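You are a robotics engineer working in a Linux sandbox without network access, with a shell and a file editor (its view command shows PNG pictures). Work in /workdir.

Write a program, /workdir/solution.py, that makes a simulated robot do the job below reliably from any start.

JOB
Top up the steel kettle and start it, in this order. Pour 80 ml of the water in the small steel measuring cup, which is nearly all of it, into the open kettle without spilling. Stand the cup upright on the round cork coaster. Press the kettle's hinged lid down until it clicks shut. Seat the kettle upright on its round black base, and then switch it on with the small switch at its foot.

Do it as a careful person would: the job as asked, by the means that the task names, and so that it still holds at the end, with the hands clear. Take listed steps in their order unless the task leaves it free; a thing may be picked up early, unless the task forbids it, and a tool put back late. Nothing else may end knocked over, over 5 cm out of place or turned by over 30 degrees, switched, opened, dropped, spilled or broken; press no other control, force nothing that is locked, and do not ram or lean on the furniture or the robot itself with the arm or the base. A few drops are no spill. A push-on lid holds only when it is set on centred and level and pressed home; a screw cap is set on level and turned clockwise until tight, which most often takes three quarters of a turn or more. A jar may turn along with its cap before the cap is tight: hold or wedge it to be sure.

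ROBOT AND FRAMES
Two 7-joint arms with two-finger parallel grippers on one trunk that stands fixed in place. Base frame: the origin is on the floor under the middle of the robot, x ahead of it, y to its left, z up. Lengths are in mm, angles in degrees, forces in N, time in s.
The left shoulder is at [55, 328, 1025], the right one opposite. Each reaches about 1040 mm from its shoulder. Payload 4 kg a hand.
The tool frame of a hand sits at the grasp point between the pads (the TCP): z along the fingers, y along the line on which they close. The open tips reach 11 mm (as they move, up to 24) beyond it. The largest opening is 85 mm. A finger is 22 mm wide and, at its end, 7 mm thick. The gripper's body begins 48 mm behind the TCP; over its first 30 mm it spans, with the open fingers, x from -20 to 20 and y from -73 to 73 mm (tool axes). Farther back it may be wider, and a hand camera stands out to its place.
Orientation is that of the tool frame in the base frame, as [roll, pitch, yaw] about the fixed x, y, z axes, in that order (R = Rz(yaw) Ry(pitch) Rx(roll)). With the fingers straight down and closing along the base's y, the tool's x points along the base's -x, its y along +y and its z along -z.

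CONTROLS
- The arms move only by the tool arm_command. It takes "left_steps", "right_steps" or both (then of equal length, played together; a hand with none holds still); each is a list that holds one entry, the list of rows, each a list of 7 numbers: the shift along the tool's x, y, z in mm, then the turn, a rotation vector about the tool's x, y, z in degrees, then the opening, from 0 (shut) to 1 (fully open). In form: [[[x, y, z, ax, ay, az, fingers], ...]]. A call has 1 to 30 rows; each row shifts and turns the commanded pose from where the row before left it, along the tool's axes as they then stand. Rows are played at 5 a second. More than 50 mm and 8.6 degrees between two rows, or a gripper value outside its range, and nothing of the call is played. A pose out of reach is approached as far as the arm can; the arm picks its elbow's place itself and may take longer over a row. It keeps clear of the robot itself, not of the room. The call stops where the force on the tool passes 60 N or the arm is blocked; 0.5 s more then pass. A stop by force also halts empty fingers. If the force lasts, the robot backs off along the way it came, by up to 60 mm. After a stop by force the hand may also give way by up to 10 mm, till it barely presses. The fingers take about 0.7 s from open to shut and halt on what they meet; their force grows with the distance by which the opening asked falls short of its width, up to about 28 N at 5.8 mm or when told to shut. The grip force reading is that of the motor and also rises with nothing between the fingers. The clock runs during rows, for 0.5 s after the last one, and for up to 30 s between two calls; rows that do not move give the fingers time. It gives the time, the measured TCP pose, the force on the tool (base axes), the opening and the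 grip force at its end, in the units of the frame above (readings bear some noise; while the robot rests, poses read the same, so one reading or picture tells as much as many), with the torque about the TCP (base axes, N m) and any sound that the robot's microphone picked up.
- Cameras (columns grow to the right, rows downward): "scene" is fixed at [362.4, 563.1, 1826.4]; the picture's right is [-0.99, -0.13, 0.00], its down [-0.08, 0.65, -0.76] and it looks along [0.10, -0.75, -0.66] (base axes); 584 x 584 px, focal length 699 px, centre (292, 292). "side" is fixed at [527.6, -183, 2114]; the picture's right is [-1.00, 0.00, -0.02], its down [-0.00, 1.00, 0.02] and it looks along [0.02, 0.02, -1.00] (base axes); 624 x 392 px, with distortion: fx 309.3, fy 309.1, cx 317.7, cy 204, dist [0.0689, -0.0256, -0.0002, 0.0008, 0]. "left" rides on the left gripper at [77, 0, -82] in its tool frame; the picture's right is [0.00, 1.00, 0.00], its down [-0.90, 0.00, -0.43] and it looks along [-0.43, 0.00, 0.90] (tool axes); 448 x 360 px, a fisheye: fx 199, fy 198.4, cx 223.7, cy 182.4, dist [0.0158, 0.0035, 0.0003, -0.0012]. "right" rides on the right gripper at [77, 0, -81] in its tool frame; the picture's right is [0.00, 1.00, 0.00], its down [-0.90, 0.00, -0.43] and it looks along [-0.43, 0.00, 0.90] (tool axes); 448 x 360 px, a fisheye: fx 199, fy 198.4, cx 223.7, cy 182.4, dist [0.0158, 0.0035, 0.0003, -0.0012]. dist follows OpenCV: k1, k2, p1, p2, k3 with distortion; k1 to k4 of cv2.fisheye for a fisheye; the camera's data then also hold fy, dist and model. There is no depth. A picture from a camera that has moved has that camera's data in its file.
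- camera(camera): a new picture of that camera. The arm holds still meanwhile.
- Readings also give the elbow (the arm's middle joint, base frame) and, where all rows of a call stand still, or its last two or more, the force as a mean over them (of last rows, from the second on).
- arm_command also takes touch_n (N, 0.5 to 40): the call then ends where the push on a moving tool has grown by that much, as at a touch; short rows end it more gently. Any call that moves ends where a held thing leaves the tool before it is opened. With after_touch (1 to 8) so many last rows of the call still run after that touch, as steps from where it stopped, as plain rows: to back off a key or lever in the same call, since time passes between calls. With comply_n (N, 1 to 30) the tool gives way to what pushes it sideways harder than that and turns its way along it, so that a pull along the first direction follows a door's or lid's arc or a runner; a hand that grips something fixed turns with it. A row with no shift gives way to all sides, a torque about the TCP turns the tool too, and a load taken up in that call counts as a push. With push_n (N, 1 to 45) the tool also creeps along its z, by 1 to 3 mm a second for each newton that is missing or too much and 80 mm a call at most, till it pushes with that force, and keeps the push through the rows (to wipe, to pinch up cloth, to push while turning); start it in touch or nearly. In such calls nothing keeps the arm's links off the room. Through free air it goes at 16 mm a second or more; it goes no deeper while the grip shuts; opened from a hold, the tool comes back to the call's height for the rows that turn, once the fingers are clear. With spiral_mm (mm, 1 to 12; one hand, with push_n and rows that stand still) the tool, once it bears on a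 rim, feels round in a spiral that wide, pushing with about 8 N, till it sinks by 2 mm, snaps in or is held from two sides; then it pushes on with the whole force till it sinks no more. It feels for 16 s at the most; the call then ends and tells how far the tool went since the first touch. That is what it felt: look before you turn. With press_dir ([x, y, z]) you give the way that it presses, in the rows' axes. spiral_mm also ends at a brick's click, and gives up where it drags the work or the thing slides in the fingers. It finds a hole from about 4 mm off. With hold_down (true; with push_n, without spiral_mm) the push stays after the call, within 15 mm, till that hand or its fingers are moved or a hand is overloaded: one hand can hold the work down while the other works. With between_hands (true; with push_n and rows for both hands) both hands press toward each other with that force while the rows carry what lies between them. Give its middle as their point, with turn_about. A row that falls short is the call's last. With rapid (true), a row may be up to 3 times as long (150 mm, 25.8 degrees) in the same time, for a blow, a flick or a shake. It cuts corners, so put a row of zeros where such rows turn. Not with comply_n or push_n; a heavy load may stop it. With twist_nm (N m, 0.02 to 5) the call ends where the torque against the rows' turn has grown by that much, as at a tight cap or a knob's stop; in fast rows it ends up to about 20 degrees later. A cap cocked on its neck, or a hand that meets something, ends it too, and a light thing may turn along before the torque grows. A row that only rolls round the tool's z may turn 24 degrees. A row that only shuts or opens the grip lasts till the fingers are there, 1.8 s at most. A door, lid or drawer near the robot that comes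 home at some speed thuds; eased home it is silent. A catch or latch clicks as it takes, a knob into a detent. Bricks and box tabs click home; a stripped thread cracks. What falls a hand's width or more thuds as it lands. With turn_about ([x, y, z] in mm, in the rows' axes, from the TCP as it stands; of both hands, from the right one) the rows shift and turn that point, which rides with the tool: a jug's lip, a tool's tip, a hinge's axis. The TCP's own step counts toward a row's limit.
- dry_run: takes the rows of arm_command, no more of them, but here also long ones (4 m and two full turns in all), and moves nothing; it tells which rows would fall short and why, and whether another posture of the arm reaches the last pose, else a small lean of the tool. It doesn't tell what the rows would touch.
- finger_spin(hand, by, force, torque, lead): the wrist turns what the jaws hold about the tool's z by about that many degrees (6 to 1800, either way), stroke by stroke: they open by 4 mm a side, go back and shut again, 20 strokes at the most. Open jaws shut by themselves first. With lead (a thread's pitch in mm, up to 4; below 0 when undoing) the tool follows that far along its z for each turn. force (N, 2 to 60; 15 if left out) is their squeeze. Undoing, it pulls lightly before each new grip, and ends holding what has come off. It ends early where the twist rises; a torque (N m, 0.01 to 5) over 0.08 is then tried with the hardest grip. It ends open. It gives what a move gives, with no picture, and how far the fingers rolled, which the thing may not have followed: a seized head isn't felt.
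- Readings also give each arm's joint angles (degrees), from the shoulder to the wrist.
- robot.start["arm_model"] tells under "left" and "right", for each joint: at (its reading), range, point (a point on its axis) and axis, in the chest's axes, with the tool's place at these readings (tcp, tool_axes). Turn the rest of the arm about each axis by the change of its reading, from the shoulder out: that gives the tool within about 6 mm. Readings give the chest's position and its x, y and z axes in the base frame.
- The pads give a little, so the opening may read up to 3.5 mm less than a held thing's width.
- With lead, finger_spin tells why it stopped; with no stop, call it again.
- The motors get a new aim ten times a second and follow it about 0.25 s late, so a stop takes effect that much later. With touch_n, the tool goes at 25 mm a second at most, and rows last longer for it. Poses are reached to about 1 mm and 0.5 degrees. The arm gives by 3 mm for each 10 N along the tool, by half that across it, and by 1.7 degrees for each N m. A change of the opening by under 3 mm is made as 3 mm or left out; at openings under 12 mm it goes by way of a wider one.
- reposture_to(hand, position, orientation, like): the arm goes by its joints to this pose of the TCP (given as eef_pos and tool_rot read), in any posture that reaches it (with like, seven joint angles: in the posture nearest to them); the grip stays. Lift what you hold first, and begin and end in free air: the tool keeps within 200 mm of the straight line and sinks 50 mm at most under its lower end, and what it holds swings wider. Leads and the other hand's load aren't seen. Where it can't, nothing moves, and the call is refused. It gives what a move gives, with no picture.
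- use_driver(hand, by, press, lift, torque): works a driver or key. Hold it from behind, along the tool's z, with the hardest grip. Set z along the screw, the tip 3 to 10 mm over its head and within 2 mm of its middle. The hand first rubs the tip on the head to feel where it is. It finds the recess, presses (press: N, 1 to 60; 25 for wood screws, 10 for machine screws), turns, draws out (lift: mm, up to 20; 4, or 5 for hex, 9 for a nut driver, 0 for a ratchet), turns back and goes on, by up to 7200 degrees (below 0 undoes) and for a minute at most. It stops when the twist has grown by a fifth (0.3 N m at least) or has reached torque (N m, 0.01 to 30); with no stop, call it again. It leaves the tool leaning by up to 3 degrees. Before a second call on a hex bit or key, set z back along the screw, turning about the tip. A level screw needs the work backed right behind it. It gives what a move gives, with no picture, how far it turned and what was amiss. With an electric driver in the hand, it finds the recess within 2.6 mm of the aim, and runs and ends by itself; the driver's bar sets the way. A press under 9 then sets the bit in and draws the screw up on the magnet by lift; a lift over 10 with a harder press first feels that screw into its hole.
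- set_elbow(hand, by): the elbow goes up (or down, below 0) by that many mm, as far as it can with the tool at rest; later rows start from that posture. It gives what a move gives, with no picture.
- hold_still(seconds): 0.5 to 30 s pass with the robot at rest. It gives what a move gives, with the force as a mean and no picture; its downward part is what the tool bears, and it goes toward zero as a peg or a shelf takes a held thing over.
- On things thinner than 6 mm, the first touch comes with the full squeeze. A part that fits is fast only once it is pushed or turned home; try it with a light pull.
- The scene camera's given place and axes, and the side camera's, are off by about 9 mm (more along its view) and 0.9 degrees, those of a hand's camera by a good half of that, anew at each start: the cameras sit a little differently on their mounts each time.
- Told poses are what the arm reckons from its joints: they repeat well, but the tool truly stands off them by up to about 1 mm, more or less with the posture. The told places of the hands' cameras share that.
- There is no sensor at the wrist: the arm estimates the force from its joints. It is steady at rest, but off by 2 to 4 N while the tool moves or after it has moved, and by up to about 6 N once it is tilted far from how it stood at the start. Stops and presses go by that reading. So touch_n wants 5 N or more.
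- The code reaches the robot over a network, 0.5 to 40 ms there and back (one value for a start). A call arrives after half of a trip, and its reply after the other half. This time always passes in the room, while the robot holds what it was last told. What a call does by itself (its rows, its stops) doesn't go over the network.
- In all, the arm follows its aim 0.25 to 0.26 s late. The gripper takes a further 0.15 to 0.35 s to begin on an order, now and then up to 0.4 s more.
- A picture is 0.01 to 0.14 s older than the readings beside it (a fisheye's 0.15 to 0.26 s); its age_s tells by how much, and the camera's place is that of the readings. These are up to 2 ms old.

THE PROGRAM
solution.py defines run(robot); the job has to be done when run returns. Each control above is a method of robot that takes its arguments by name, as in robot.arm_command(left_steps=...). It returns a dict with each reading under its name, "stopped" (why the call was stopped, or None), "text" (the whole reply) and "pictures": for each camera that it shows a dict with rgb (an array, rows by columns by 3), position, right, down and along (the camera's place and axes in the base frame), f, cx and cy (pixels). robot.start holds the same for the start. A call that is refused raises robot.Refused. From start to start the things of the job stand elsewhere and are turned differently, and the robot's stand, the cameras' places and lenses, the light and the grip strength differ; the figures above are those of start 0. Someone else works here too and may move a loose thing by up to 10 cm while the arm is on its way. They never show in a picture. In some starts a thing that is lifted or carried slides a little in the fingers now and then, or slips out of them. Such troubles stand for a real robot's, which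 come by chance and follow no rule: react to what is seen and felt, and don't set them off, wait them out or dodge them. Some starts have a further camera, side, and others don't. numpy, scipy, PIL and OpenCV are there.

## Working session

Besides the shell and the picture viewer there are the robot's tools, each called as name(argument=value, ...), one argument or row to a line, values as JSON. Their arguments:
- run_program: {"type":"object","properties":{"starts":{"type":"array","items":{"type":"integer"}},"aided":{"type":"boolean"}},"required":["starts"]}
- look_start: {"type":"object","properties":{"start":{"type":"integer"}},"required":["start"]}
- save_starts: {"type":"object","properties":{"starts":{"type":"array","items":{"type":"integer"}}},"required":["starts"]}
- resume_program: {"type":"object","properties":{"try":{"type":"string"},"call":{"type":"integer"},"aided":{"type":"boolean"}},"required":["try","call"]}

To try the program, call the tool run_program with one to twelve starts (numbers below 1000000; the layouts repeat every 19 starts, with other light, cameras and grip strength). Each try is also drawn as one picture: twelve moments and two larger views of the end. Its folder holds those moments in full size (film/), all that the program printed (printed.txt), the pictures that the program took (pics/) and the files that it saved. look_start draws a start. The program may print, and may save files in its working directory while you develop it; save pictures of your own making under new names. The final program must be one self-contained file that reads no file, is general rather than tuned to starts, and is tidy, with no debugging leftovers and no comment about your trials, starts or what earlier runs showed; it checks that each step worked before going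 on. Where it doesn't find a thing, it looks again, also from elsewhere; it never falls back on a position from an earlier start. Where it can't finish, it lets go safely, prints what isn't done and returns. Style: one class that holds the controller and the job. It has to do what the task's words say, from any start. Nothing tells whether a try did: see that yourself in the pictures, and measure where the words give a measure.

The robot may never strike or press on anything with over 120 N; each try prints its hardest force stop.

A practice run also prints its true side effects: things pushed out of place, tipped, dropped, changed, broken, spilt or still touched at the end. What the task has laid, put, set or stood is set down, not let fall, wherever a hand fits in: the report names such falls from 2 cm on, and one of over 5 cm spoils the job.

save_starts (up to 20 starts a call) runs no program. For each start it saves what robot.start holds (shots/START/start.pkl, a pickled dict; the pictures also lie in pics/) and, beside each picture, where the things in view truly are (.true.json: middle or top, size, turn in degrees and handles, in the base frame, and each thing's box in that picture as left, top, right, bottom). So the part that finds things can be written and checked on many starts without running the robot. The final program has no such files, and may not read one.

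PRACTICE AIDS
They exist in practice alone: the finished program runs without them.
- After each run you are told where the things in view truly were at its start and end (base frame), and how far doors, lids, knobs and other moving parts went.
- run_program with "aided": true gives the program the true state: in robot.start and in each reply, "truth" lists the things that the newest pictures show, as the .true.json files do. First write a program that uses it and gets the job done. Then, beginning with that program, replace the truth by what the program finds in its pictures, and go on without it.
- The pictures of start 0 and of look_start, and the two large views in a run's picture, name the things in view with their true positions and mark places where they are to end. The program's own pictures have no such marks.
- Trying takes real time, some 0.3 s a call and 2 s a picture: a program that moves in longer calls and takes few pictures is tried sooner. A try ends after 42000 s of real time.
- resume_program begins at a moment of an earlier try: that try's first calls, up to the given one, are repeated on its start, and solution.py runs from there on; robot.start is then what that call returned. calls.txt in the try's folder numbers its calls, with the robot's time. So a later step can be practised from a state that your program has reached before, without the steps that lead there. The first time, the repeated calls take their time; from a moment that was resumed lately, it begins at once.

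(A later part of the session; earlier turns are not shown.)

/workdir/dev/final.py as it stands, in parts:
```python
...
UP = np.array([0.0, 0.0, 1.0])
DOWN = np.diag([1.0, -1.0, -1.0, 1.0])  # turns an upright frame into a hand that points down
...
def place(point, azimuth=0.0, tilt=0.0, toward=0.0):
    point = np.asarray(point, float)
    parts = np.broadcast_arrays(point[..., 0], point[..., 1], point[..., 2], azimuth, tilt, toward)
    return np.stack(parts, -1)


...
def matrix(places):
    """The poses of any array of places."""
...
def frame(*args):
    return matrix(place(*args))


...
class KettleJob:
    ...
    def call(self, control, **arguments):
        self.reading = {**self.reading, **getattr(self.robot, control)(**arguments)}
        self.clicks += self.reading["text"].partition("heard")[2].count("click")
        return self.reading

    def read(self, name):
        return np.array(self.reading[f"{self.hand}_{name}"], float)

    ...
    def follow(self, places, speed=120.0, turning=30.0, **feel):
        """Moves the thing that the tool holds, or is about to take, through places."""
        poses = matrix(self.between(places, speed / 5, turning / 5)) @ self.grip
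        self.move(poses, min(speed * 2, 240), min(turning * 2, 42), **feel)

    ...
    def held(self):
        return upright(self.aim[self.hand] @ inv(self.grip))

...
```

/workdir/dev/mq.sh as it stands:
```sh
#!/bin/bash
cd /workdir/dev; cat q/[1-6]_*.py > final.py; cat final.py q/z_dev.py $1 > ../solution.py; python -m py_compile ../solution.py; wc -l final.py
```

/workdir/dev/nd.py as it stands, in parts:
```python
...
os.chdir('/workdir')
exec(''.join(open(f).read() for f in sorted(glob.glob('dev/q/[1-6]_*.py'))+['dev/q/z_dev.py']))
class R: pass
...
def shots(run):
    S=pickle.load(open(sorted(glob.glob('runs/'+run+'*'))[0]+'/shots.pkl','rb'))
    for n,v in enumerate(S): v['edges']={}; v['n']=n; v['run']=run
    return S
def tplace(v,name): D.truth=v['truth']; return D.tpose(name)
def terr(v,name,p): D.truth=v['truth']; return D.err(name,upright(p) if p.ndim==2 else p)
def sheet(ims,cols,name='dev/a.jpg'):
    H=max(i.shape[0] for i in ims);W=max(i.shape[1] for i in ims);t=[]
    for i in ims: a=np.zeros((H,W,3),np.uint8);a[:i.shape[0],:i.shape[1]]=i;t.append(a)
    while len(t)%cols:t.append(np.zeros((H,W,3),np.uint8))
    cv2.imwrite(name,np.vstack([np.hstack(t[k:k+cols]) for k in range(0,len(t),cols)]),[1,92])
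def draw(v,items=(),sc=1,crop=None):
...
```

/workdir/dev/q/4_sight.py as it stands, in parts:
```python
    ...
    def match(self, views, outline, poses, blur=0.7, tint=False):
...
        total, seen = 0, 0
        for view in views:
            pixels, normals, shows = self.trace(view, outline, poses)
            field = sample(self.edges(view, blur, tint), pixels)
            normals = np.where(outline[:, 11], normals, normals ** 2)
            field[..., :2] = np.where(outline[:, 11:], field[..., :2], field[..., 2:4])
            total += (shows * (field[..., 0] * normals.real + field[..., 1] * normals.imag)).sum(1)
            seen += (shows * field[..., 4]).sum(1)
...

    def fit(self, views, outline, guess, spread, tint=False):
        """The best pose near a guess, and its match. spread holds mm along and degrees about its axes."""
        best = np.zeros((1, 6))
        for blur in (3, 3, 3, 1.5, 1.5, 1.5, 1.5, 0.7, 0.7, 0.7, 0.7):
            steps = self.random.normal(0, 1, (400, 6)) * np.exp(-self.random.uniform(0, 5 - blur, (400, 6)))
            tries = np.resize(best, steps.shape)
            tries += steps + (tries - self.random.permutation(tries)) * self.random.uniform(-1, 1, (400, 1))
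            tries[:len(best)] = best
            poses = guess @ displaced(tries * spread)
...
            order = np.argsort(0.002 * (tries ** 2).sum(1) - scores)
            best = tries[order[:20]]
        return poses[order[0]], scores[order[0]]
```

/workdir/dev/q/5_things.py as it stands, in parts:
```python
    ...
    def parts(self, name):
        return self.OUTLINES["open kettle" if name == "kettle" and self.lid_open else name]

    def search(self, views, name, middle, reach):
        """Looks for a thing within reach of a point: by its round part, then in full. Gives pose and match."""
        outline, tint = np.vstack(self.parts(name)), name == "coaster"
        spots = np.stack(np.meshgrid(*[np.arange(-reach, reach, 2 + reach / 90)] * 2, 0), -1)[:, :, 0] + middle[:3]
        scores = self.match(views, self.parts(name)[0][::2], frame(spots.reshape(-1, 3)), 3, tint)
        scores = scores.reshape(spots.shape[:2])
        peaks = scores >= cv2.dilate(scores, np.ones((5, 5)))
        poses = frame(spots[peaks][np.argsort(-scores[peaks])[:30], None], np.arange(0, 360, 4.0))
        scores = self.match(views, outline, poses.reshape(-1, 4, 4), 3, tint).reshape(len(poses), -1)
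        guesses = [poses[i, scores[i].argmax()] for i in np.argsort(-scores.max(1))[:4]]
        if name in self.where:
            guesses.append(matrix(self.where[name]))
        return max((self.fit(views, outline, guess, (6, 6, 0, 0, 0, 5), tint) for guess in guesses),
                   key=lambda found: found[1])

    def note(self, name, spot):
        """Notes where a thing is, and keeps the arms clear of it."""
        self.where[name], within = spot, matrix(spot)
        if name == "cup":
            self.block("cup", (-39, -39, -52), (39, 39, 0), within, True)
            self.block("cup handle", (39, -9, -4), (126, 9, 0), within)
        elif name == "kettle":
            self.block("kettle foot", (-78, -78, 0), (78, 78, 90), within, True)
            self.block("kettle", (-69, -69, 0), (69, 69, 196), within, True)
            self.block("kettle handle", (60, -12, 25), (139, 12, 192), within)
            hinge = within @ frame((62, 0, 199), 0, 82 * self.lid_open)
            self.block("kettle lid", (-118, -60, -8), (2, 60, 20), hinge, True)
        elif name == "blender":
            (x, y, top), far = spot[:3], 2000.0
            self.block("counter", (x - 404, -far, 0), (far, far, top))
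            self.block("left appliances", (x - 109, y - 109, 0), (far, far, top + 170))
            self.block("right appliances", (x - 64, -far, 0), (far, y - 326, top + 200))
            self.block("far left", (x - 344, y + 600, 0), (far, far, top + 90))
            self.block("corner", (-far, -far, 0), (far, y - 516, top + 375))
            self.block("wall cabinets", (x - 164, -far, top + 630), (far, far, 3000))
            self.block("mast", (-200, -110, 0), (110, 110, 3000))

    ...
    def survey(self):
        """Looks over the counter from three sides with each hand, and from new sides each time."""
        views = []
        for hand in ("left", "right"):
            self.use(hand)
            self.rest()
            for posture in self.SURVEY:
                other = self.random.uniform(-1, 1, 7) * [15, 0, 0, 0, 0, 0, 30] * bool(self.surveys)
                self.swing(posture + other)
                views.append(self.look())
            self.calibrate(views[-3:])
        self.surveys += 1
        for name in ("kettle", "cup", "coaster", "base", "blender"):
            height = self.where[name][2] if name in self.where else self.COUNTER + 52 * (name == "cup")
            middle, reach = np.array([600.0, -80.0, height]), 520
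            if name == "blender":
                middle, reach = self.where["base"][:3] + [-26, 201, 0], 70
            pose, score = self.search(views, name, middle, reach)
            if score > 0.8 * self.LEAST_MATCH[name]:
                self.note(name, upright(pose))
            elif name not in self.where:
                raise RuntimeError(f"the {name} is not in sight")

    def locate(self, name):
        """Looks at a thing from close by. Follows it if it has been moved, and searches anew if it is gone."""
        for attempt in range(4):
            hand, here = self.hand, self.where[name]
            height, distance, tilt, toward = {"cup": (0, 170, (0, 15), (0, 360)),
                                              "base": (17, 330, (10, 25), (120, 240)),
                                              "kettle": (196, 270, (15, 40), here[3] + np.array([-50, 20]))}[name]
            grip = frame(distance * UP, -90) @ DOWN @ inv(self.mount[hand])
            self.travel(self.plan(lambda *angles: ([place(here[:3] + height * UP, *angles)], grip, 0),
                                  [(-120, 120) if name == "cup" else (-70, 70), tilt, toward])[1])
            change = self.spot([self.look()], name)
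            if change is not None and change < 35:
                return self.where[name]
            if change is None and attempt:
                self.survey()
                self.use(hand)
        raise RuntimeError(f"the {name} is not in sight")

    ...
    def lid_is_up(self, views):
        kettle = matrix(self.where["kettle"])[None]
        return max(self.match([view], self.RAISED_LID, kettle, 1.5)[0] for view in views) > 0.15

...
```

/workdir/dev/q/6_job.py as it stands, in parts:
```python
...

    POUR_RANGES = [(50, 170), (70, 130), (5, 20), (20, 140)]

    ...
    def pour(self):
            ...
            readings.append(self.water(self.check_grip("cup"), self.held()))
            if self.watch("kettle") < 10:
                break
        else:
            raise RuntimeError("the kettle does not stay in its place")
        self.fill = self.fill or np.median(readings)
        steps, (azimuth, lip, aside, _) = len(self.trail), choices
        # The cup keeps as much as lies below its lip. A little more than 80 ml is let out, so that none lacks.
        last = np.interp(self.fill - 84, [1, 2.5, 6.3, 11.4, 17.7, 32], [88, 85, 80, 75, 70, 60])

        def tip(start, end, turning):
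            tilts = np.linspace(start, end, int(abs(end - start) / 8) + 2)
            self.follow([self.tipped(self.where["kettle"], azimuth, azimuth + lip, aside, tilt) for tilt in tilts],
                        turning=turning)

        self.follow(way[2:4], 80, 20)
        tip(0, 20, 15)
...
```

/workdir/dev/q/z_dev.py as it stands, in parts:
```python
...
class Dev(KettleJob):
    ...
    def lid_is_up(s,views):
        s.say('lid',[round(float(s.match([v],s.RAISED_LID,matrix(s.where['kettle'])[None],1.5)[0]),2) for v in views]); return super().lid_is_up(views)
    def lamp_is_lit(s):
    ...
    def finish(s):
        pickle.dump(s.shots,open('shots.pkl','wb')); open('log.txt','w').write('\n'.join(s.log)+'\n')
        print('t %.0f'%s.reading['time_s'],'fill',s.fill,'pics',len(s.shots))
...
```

View /workdir/dev/a.jpg

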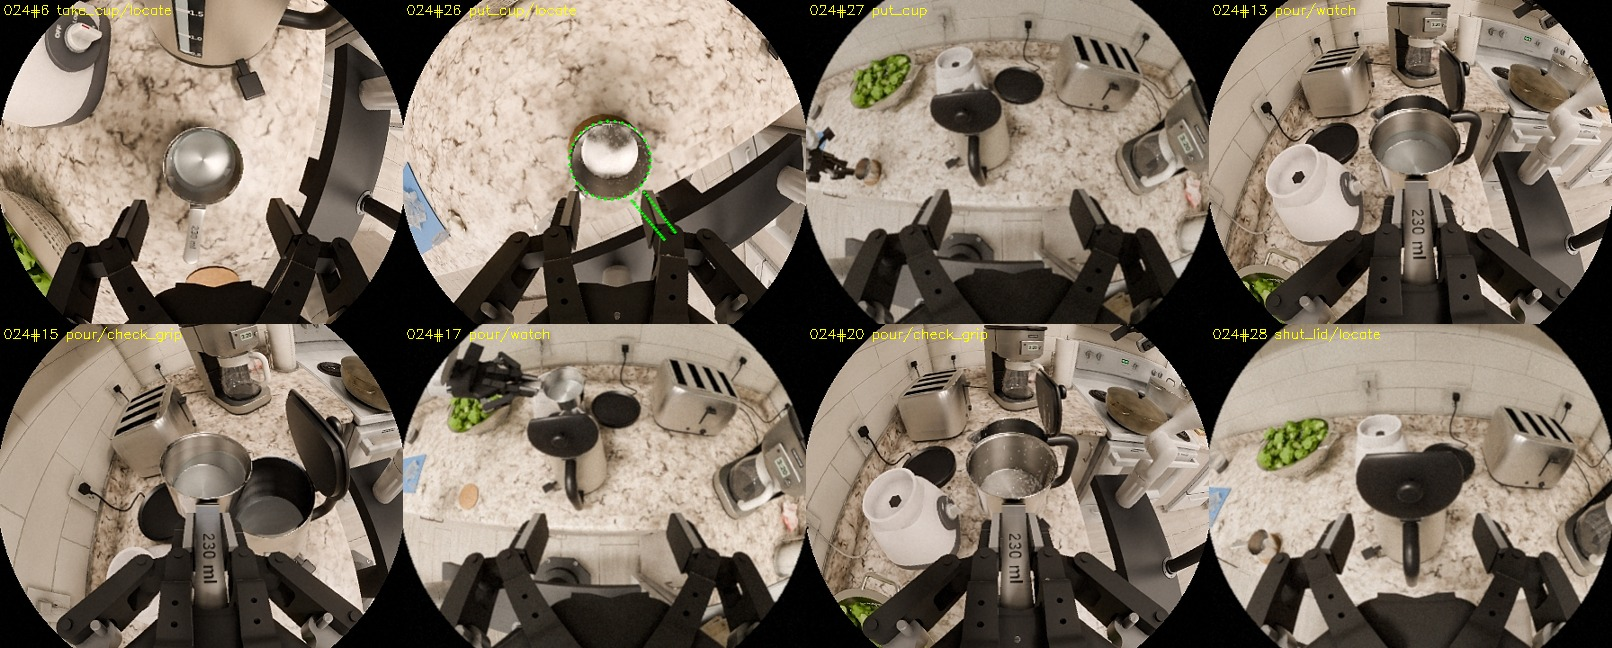

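```bash
cd /workdir; python - <<'EOF'
import re
def sub(f,a,b,n=1):
    s=open(f).read(); assert a in s,(f,a); open(f,'w').write(s.replace(a,b) if n==0 else s.replace(a,b,n))
f='dev/q/4_sight.py'
sub(f,'''        """How well the views' edges follow an outline, for each pose: about 0.5 at best, 0 by chance."""''','''        """For each pose, how well the views' edges follow an outline (about 0.5 at best), and how much shows."""''')
sub(f,"return total / (0.7 * seen + 0.3 * len(outline) * len(views))","return np.array([total, seen]) / (len(outline) * len(views))")
sub(f,"scores = self.match(views, outline, poses, blur, tint)","scores, seen = self.match(views, outline, poses, blur, tint)")
sub(f,"return poses[order[0]], scores[order[0]]","return poses[order[0]], (scores / (0.3 + 0.7 * seen))[order[0]]")
f='dev/q/5_things.py'
s=open(f).read(); a=s.index("    def search("); b=s.index("    def note(")
s=s[:a]+'''    def search(self, views, name, middle, reach):
        """Looks for a thing within reach of a place, first by its round part or as it was turned there."""
        outline, tint = np.vstack(self.parts(name)), name == "coaster"
        grid = np.stack(np.meshgrid(*[np.arange(-reach, reach, 2 + reach / 90)] * 2, 0), -1)[:, :, 0] + middle[:3]
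        spots, poses = [], frame(grid.reshape(-1, 3), middle[3])
        for part in [self.parts(name)[0][::2]] + [outline[::3]] * (reach < 200):
            scores = self.match(views, part, poses, 3, tint)[0].reshape(grid.shape[:2])
            peaks = scores >= cv2.dilate(scores, np.ones((5, 5)))
            spots.extend(grid[peaks][np.argsort(-scores[peaks])[:20]])
        poses = frame(np.array(spots)[:, None], np.arange(0, 360, 4.0))
        scores = self.match(views, outline, poses.reshape(-1, 4, 4), 3, tint)[0].reshape(len(poses), -1)
        guesses = [matrix(middle)] + [poses[i, scores[i].argmax()] for i in np.argsort(-scores.max(1))[:4]]
        fits = [self.fit(views, outline, guess, (6, 6, 0, 0, 0, 5), tint) for guess in guesses]
        scores = self.match(views, outline, np.array([pose for pose, _ in fits]), 0.7, tint)[0]
        return fits[np.argmax(scores + 0.02 * np.eye(len(fits))[0])]

'''+s[b:]
open(f,'w').write(s)
sub(f,"middle, reach = np.array([600.0, -80.0, height]), 520","middle, reach = place((600, -80, height)), 520")
sub(f,'middle, reach = self.where["base"][:3] + [-26, 201, 0], 70','middle, reach = self.where["base"] + place((-26, 201, 0)), 70')
sub(f,"self.match([view], self.RAISED_LID, kettle, 1.5)[0] for","self.match([view], self.RAISED_LID, kettle, 1.5)[0, 0] for")
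sub(f,'''(196, 270, (15, 40), here[3]''','''(196, 270, (12, 30), here[3]''')
sub(f,"grip = frame(distance * UP, -90) @ DOWN @ inv(self.mount[hand])","grip = frame(distance * UP, 0, 16) @ frame(0 * UP, -90) @ DOWN @ inv(self.mount[hand])")
f='dev/q/6_job.py'
sub(f,"np.interp(self.fill - 84, [1, 2.5, 6.3, 11.4, 17.7, 32], [88, 85, 80, 75, 70, 60])","np.interp(self.fill - 84, self.KEPT, self.TILTS)")
sub(f,"    POUR_RANGES =","    TILTS, KEPT = [88, 85, 80, 75, 70, 60], [1, 2.5, 6.3, 11.4, 17.7, 32]\n    POUR_RANGES =")
f='dev/q/z_dev.py'
sub(f,"[None],1.5)[0]),2)","[None],1.5)[0,0]),2)")
EOF
cat > dev/o12.py <<'EOF'
exec(open('/workdir/dev/nd.py').read())
cam=frame(170*UP,0,16)@frame(0*UP,-90)@DOWN
print(inv(cam)[:3,3])
S=shots('024_start2')
j.where=S[-1]['where']
for n,name in ((6,'cup'),(26,'cup'),(13,'kettle'),(14,'kettle'),(16,'kettle'),(17,'kettle'),(28,'kettle'),(24,'coaster'),(27,'coaster')):
    v=S[n]; j.lid_open=v['lid']; o=[]; t=time.time()
    for d in ((0,0,0),(70,-60,0),(-80,40,20),(20,90,-40)):
        P,s=j.search([v],name,tplace(v,name)+place((d[0],d[1],0),d[2]),130); o.append('%s %.2f'%(terr(v,name,P),s))
    print(n,name,*o,'%.1fs'%((time.time()-t)/4))
EOF
python dev/o12.py
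```

```text
[  0.         -46.85835049 163.41448831]
6 cup [-1.4  3.7  0.   0.4] 0.32 [-1.5  3.6  0.   0.6] 0.32 [-1.4  3.7  0.   0.5] 0.32 [-1.4  3.7  0.   0.5] 0.32 0.3s
26 cup [-2.2 -0.1  0.   2.4] 0.35 [ -2.2  -0.4   0.  121.5] 0.26 [ -2.2  -0.4   0.  121.5] 0.26 [ -2.2  -0.3   0.  121.6] 0.26 0.3s
13 kettle [-1.8 -0.1  0.  -0.3] 0.51 [-1.8 -0.2  0.  -0.5] 0.51 [-1.9  0.1  0.  -0.3] 0.51 [-1.7 -0.2  0.  -0.4] 0.51 0.6s
14 kettle [-2.3 -4.   0.  -2.3] 0.48 [-2.4 -4.2  0.  -2.4] 0.48 [-3.2 -4.2  0.  -2.3] 0.48 [-3.1 -4.4  0.  -2.4] 0.48 0.5s
16 kettle [-0.6  2.7  0.  -0.3] 0.32 [-1.1  3.5  0.   0.1] 0.32 [-1.1  3.6  0.   0.3] 0.32 [-1.2  3.6  0.   0.3] 0.32 0.5s
17 kettle [-2.5 -3.3  0.  -1.9] 0.47 [-3.  -3.8  0.  -2.1] 0.47 [-3.4 -4.2  0.  -2.4] 0.47 [-3.1 -3.9  0.  -2.2] 0.47 0.5s
28 kettle [-1.2 -2.5  0.   0. ] 0.36 [-1.2 -2.7  0.  -0.1] 0.36 [-1.3 -2.6  0.  -0.1] 0.36 [ 37.9 -44.2   0.  -22.1] 0.18 0.6s
24 coaster [-3.2  0.8  0.   0. ] 0.44 [-3.2  0.8  0.   0. ] 0.44 [-3.2  0.9  0.   0. ] 0.44 [-3.3  1.   0.   0. ] 0.44 0.2s
27 coaster [-4.2 -1.8  0.   0. ] 0.36 [-4.3 -1.7  0.   0. ] 0.36 [-4.3 -2.5  0.   0. ] 0.36 [-4.4 -2.4  0.   0. ] 0.36 0.2s
```

```bash
cd /workdir; cat > dev/x1.py <<'EOF'
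class Exp(Dev):
    def pouring_way(s,cup,azimuth,lip,*a):
        s.lip=lip; return super().pouring_way(cup,azimuth,lip,*a)
    def pour(s):
        t=[62,68,74][int(s.where['coaster'][0]+s.where['cup'][0])%3]; s.TILTS=[t]*6; print('last tilt',t); super().pour()
    def put_cup(s):
        if s.trail:
            c=s.held(); up=c[:3]+[0,40,-20]; t=c[3]+s.lip
            s.follow([place(c[:3],c[3],0,t),place(up,c[3],0,t),place(up,c[3],100,t)],80,20); s.call('hold_still',seconds=3); s.follow([place(up,c[3],100,t),place(up,c[3],0,t)])
        super().put_cup()
def run(robot):
    d=Exp(robot)
    try: d.run()
    finally: d.finish()
EOF
dev/mq.sh x1.py
```

```text
1017 final.py
```

run_program(
  starts=[38,39,41],
  aided=true,
)

```text
start 38: the program ran to its end; ended at 334 s after 158 calls; force stops 0; side effects: spilled 14 ml or g; something was spilt; picture: runs/025_start38/film.png
truly, at the start (base frame, mm): measuring cup middle [484.0, -205.0, 940.0], turned -1.0 degrees; kettle middle [515.0, -399.0, 1012.0], turned -133.0 degrees; cork coaster middle [504.0, -3.0, 916.0], turned 170.0 degrees; kettle lid middle [500.0, -415.0, 1170.0], turned to 81.9 degrees (shut 0.0, open 82.0); kettle base top [841.0, -416.0, 931.0], turned 180.0 degrees; kettle switch middle [428.0, -351.0, 936.0], turned to -0.0 degrees (shut 0.0, open 14.0); knotted salt sachet middle [525.0, 435.0, 955.0], turned 180.0 degrees; blender base dial middle [717.0, -232.0, 984.0], turned to 0.0 degrees (shut 0.0, open 140.0); crumpled freezer bag middle [620.0, 590.0, 931.0], turned 180.0 degrees; broccoli floret middle [732.0, 137.0, 1052.0], turned -104.0 degrees; coffee maker brew button middle [460.0, -750.0, 1186.0], slid to -0.0 (shut 0.0, open 3.0); broccoli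 floret middle [752.0, 158.0, 1008.0], turned -107.0 degrees; small cutting board middle [610.0, 635.0, 916.0], turned -180.0 degrees; broccoli floret middle [733.0, 101.0, 1013.0], turned -31.0 degrees
truly, at the end (base frame, mm): measuring cup middle [494.0, 40.0, 945.0], turned 103.0 degrees; kettle middle [820.0, -437.0, 1028.0], turned -144.0 degrees; cork coaster middle [504.0, -3.0, 917.0], turned 170.0 degrees; kettle lid middle [843.0, -421.0, 1129.0], turned to -0.0 degrees (shut 0.0, open 82.0); kettle base top [841.0, -416.0, 931.0], turned 180.0 degrees; kettle switch middle [745.0, -373.0, 943.0], turned to 14.0 degrees (shut 0.0, open 14.0); knotted salt sachet middle [525.0, 435.0, 955.0], turned 180.0 degrees
truly, parts that move: kettle lid turns from 0 (shut) to 82 (open) degrees: 81.9 at the start, -0 to 81.9 on the way, -0 at the end; kettle switch turns from 0 (shut) to 14 (open) degrees: -0 at the start, -0 to 14 on the way, 14 at the end; blender base dial turns from 0 (shut) to 140 (open) degrees: 0 at the start, 0 to 0 on the way, 0 at the end; coffee maker brew button slides from 0 (shut) to 3 (open) mm: -0 at the start, -0 to -0 on the way, -0 at the end; breakfast top drawer slides from 0 (shut) to 400 (open) mm: 0 at the start, 0 to 0 on the way, 0 at the end; coffee maker lid turns from 0 (shut) to 100 (open) degrees: -0 at the start, -0 to -0 on the way, -0 at the end; toaster cancel button slides from 0 (shut) to 2 (open) mm: -0 at the start, -0 to -0 on the way, -0 at the end; toaster browning dial turns from 0 (shut) to 250 (open) degrees: 100 at the start, 100 to 100 on the way, 100 at the end
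last tilt 74
t 334 fill 90.185 pics 46

start 39: the program ran to its end; ended at 65 s after 24 calls; force stops 0; side effects: none; picture: runs/025_start39/film.png
truly, at the start (base frame, mm): measuring cup middle [474.0, -164.0, 940.0], turned 106.0 degrees; kettle middle [539.0, -350.0, 1012.0], turned -180.0 degrees; cork coaster middle [473.0, 237.0, 916.0], turned -35.0 degrees; kettle lid middle [517.0, -351.0, 1170.0], turned to 81.9 degrees (shut 0.0, open 82.0); kettle base top [841.0, -366.0, 931.0], turned 180.0 degrees; kettle switch middle [515.0, -253.0, 936.0], turned to -0.0 degrees (shut 0.0, open 14.0); knotted salt sachet middle [525.0, 485.0, 955.0], turned 180.0 degrees; coffee maker brew button middle [460.0, -700.0, 1186.0], slid to -0.0 (shut 0.0, open 3.0); broccoli floret middle [732.0, 187.0, 1052.0], turned -104.0 degrees; blender base dial middle [717.0, -182.0, 984.0], turned to 0.0 degrees (shut 0.0, open 140.0); broccoli floret middle [752.0, 208.0, 1008.0], turned -107.0 degrees; broccoli floret middle [733.0, 151.0, 1013.0], turned -31.0 degrees; crumpled freezer bag middle [620.0, 640.0, 931.0], turned 180.0 degrees; broccoli floret middle [775.0, 164.0, 1038.0], turned 90.0 degrees; broccoli floret middle [791.0, 216.0, 1027.0], turned 177.0 degrees
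truly, at the end (base frame, mm): measuring cup middle [474.0, -164.0, 940.0], turned 106.0 degrees; kettle middle [539.0, -350.0, 1012.0], turned -180.0 degrees; cork coaster middle [473.0, 237.0, 916.0], turned -35.0 degrees; kettle lid middle [517.0, -351.0, 1170.0], turned to 81.9 degrees (shut 0.0, open 82.0); kettle base top [841.0, -366.0, 931.0], turned 180.0 degrees; kettle switch middle [515.0, -253.0, 936.0], turned to -0.0 degrees (shut 0.0, open 14.0); coffee maker brew button middle [460.0, -700.0, 1186.0], slid to -0.0 (shut 0.0, open 3.0); knotted salt sachet middle [525.0, 485.0, 955.0], turned 180.0 degrees
truly, parts that move: kettle lid turns from 0 (shut) to 82 (open) degrees: 81.9 at the start, 81.9 to 81.9 on the way, 81.9 at the end; kettle switch turns from 0 (shut) to 14 (open) degrees: -0 at the start, -0 to -0 on the way, -0 at the end; coffee maker brew button slides from 0 (shut) to 3 (open) mm: -0 at the start, -0 to -0 on the way, -0 at the end; blender base dial turns from 0 (shut) to 140 (open) degrees: 0 at the start, 0 to 0 on the way, 0 at the end
last tilt 74
plan turn_cup/locate 0.19 None {}
Could not pour 80 ml into the kettle yet: no clear way was found
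last tilt 74
plan turn_cup/locate 0.28 None {}
Could not pour 80 ml into the kettle yet: no clear way was found
last tilt 74
plan turn_cup/locate 0.15 None {}
Could not pour 80 ml into the kettle yet: no clear way was found
last tilt 74
plan turn_cup/locate 0.27 None {'left appliances': 22}
Could not pour 80 ml into the kettle yet: no clear way was found
last tilt 74
plan turn_cup/locate 0.23 None {}
Could not pour 80 ml into the kettle yet: no clear way was found
last tilt 74
plan turn_cup/locate 0.23 None {}
Could not pour 80 ml into the kettle yet: no clear way was found
last tilt 74
plan turn_cup/locate 0.21 None {}
Could not pour 80 ml into the kettle yet: no clear way was found
last tilt 74
plan turn_cup/locate 0.12 None {}
Could not pour 80 ml into the kettle yet: no clear way was found
last tilt 74
plan turn_cup/locate 0.32 None {}
Could not pour 80 ml into the kettle yet: no clear way was found
last tilt 74
plan turn_cup/locate 0.18 None {}
Could not pour 80 ml into the kettle yet: no clear way was found
last tilt 74
plan turn_cup/locate 0.17 None {}
Could not pour 80 ml into the kettle yet: no clear way was found
last tilt 74
plan turn_cup/locate 0.20 None {}
Could not pour 80 ml into the kettle yet: no clear way was found
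Not done: pour 80 ml into the kettle; stand the cup on the coaster; shut the lid; seat the kettle on its base; switch the kettle on; take the hand clear
t 65 fill None pics 6

start 41: the program ran to its end; ended at 343 s after 164 calls; force stops 0; side effects: spilled 22 ml or g; something was spilt; picture: runs/025_start41/film.png
truly, at the start (base frame, mm): measuring cup middle [410.0, -101.0, 940.0], turned 48.0 degrees; kettle middle [450.0, -321.0, 1012.0], turned -168.0 degrees; cork coaster middle [406.0, 248.0, 916.0], turned -30.0 degrees; kettle lid middle [429.0, -326.0, 1170.0], turned to 81.9 degrees (shut 0.0, open 82.0); kettle base top [741.0, -366.0, 931.0], turned 180.0 degrees; kettle switch middle [407.0, -232.0, 936.0], turned to 0.0 degrees (shut 0.0, open 14.0); knotted salt sachet middle [425.0, 485.0, 955.0], turned 180.0 degrees; broccoli floret middle [632.0, 187.0, 1052.0], turned -104.0 degrees; blender base dial middle [617.0, -182.0, 984.0], turned to 0.0 degrees (shut 0.0, open 140.0); broccoli floret middle [652.0, 208.0, 1008.0], turned -107.0 degrees; broccoli floret middle [633.0, 151.0, 1013.0], turned -31.0 degrees; broccoli floret middle [691.0, 216.0, 1027.0], turned 177.0 degrees; broccoli floret middle [675.0, 164.0, 1038.0], turned 90.0 degrees; broccoli floret middle [662.0, 116.0, 1032.0], turned -129.0 degrees; broccoli floret middle [707.0, 232.0, 981.0], turned 49.0 degrees; broccoli floret middle [650.0, 107.0, 988.0], turned 165.0 degrees
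truly, at the end (base frame, mm): measuring cup middle [382.0, 283.0, 945.0], turned 121.0 degrees; kettle middle [715.0, -389.0, 1028.0], turned -144.0 degrees; cork coaster middle [407.0, 248.0, 917.0], turned -30.0 degrees; kettle lid middle [738.0, -373.0, 1129.0], turned to -0.0 degrees (shut 0.0, open 82.0); kettle base top [741.0, -366.0, 931.0], turned -180.0 degrees; kettle switch middle [640.0, -326.0, 943.0], turned to 14.0 degrees (shut 0.0, open 14.0); coffee maker brew button middle [360.0, -700.0, 1186.0], slid to -0.0 (shut 0.0, open 3.0); knotted salt sachet middle [430.0, 475.0, 955.0], turned -180.0 degrees; broccoli floret middle [632.0, 187.0, 1052.0], turned -104.0 degrees; broccoli floret middle [652.0, 208.0, 1008.0], turned -107.0 degrees; blender base dial middle [617.0, -182.0, 984.0], turned to 0.0 degrees (shut 0.0, open 140.0)
truly, parts that move: kettle lid turns from 0 (shut) to 82 (open) degrees: 81.9 at the start, -0 to 81.9 on the way, -0 at the end; kettle switch turns from 0 (shut) to 14 (open) degrees: 0 at the start, 0 to 14 on the way, 14 at the end; blender base dial turns from 0 (shut) to 140 (open) degrees: 0 at the start, 0 to 0 on the way, 0 at the end; coffee maker brew button slides from 0 (shut) to 3 (open) mm: -0 at the start, -0 to -0 on the way, -0 at the end; breakfast top drawer slides from 0 (shut) to 400 (open) mm: 0 at the start, 0 to 0 on the way, 0 at the end; toaster lever slides from 0 (shut) to 74 (open) mm: -0 at the start, -0 to -0 on the way, -0 at the end; toaster browning dial turns from 0 (shut) to 250 (open) degrees: 100 at the start, 100 to 100 on the way, 100 at the end; toaster cancel button slides from 0 (shut) to 2 (open) mm: -0 at the start, -0 to -0 on the way, -0 at the end
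Could not find the things yet: the cup is not in sight
last tilt 68
t 343 fill 89.26 pics 50
```

```bash
cd /workdir; head -8 runs/025_start39/log.txt; grep "survey\|put_cup\|water\|STOP" runs/025_start41/log.txt | cut -c1-150; python - <<'EOF'
exec(open('/workdir/dev/nd.py').read())
S=shots('025_start41'); print([(v['n'],v['tag'],v['truth'].get('knotted salt sachet',{}).get('centre')) for v in S if 'knotted salt sachet' in v['seen']]); print(S[0]['truth']['knotted salt sachet'])
ims=[]
for r in ('025_start39','025_start41'):
    S=shots(r)
    for n in (1,2,3,4,5): ims.append(draw(S[n],[(np.vstack(j.parts('cup')),matrix(tplace(S[5],'cup')+place((0,0,0))))],3,320))
    for n in (1,2,3,4,5): S[n]['rgb']=S[n]['rgb']; print(r,n,j.match([S[n]],np.vstack(j.parts('cup')),matrix(tplace(S[5],'cup'))[None])[:,0].round(2))
sheet(ims,5)
EOF
```

```text
  35.2 cal [-0.3 -1.2  6.2 -0.3 -0.7 -0.2]
  50.6 cal [ 1.6 -0.9  1.7 -0.5  1.1  0.3]
  50.6 search survey kettle #5 right 0.41 [-1.2 -0.9  0.  -0. ]
  50.6 search survey cup #5 right 0.15 [603.1 517.2   0.  170.1]
  50.6 search survey coaster #5 right 0.49 [ 0.6 -1.1  0.   0. ]
  50.6 search survey base #5 right 0.33 [-1.3 -1.9  0.   0. ]
  50.6 search survey blender #5 right 0.33 [ 2.3 -3.4  0.   0. ]
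  50.6 plan turn_cup/locate 0.19 None {}
  50.6 search survey kettle #5 right 0.42 [-0.1 -0.3  0.  -0.1]
  50.6 search survey cup #5 right 0.14 [ 592.1  454.5    0.  -136.9]
  89.9 search survey kettle #11 right 0.32 [-0.5 -1.   0.  -0.5]
  89.9 search survey cup #11 right 0.23 [ 1.2  1.1  0.  -0.7]
  89.9 search survey coaster #11 right 0.45 [-0.4 -0.2  0.   0. ]
  89.9 search survey base #11 right 0.29 [ 0. -2.  0.  0.]
  89.9 search survey blender #11 right 0.28 [ 3.5 -2.4  0.   0. ]
 119.9 water 87.4
 124.4 water 89.3
 131.8 water 89.3
 160.2 water 0.0
 174.8 search put_cup/watch coaster #27 left 0.00 [-0.4 -0.2  0.   0. ]
 174.8 search put_cup/watch coaster #28 right 0.43 [ 2.2 -0.1  0.   0. ]
 174.8 plan put_cup 0.45 [120.] {'left appliances': 22}
 180.4 grip put_cup/check_grip cup #29 0.30 seen [ 2.7  0.4 -0.   1.4 -2.4 -0.1] left [-0.9  0.7 -1.8] tilt 2 w 18.0 37.1
 180.4 search put_cup/watch coaster #30 left 0.37 [-2.  -0.9  0.   0. ]
 180.4 search put_cup/watch coaster #31 right 0.44 [ 2.3 -0.4  0.   0. ]
 185.2 STOP put_cup stopped in row 4 (left hand): the force on the tool changed by as much as was asked; the commanded pose now li
 187.8 plan put_cup/locate 0.01 [-13.  15. 347.] {}
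 200.1 search put_cup/locate cup #32 left 0.25 [-0.3 -0.   0.   1.3]
 200.1 search put_cup coaster #33 right 0.37 [1.3 0.4 0.  0. ]
 219.6 STOP shut_lid/press stopped in row 15 (right hand): the force on the tool changed by as much as was asked; the commanded pose now 
 305.8 STOP seat_kettle stopped in row 24 (right hand): the force on the tool changed by as much as was asked; the commanded pose now 
 335.3 STOP switch_on/press stopped in row 16 (right hand): the force on the tool changed by as much as was asked; the commanded pose now 
[(0, 'survey', [425.0, 485.0, 955.0]), (3, 'survey', [425.0, 485.0, 955.0]), (4, 'survey', [425.0, 485.0, 955.0]), (5, 'survey', [425.0, 485.0, 955.0]), (6, 'survey', [425.0, 485.0, 955.0]), (9, 'survey', [425.0, 485.0, 955.0]), (10, 'survey', [425.0, 485.0, 955.0]), (11, 'survey', [425.0, 485.0, 955.0]), (29, 'put_cup/check_grip', [430.0, 475.0, 955.0]), (30, 'put_cup/watch', [430.0, 475.0, 955.0]), (31, 'put_cup/watch', [430.0, 475.0, 955.0]), (32, 'put_cup/locate', [430.0, 475.0, 955.0]), (33, 'put_cup', [430.0, 475.0, 955.0]), (34, 'shut_lid/locate', [430.0, 475.0, 955.0]), (35, 'shut_lid/confirm', [430.0, 475.0, 955.0]), (36, 'shut_lid/locate', [430.0, 475.0, 955.0]), (37, 'shut_lid', [430.0, 475.0, 955.0]), (38, 'seat_kettle/locate', [430.0, 475.0, 955.0]), (39, 'turn_kettle/confirm', [430.0, 475.0, 955.0]), (40, 'seat_kettle/locate', [430.0, 475.0, 955.0]), (41, 'seat_kettle', [430.0, 475.0, 955.0]), (42, 'seat_kettle/locate', [430.0, 475.0, 955.0]), (43, 'seat_kettle/confirm', [430.0, 475.0, 955.0]), (44, 'seat_kettle/confirm', [430.0, 475.0, 955.0]), (45, 'seat_kettle/check_grip', [430.0, 475.0, 955.0]), (46, 'seat_kettle/check_grip', [430.0, 475.0, 955.0]), (47, 'seat_kettle/locate', [430.0, 475.0, 955.0]), (48, 'switch_on/confirm',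 [430.0, 475.0, 955.0]), (49, 'switch_on/lamp_is_lit', [430.0, 475.0, 955.0])]
{'name': 'knotted salt sachet', 'centre': [425.0, 485.0, 955.0], 'size': [65.0, 55.0, 82.0], 'yaw': 180.0, 'tilt': 0, 'foot_top_z': [914.0, 996.0]}
025_start39 1 [0.12 0.75]
025_start39 2 [0.29 1.  ]
025_start39 3 [0.25 1.  ]
025_start39 4 [0.24 1.  ]
025_start39 5 [0.17 1.  ]
025_start41 1 [0.05 0.51]
025_start41 2 [0.25 1.  ]
025_start41 3 [0.14 0.71]
025_start41 4 [0.21 0.84]
025_start41 5 [0.22 1.  ]
```

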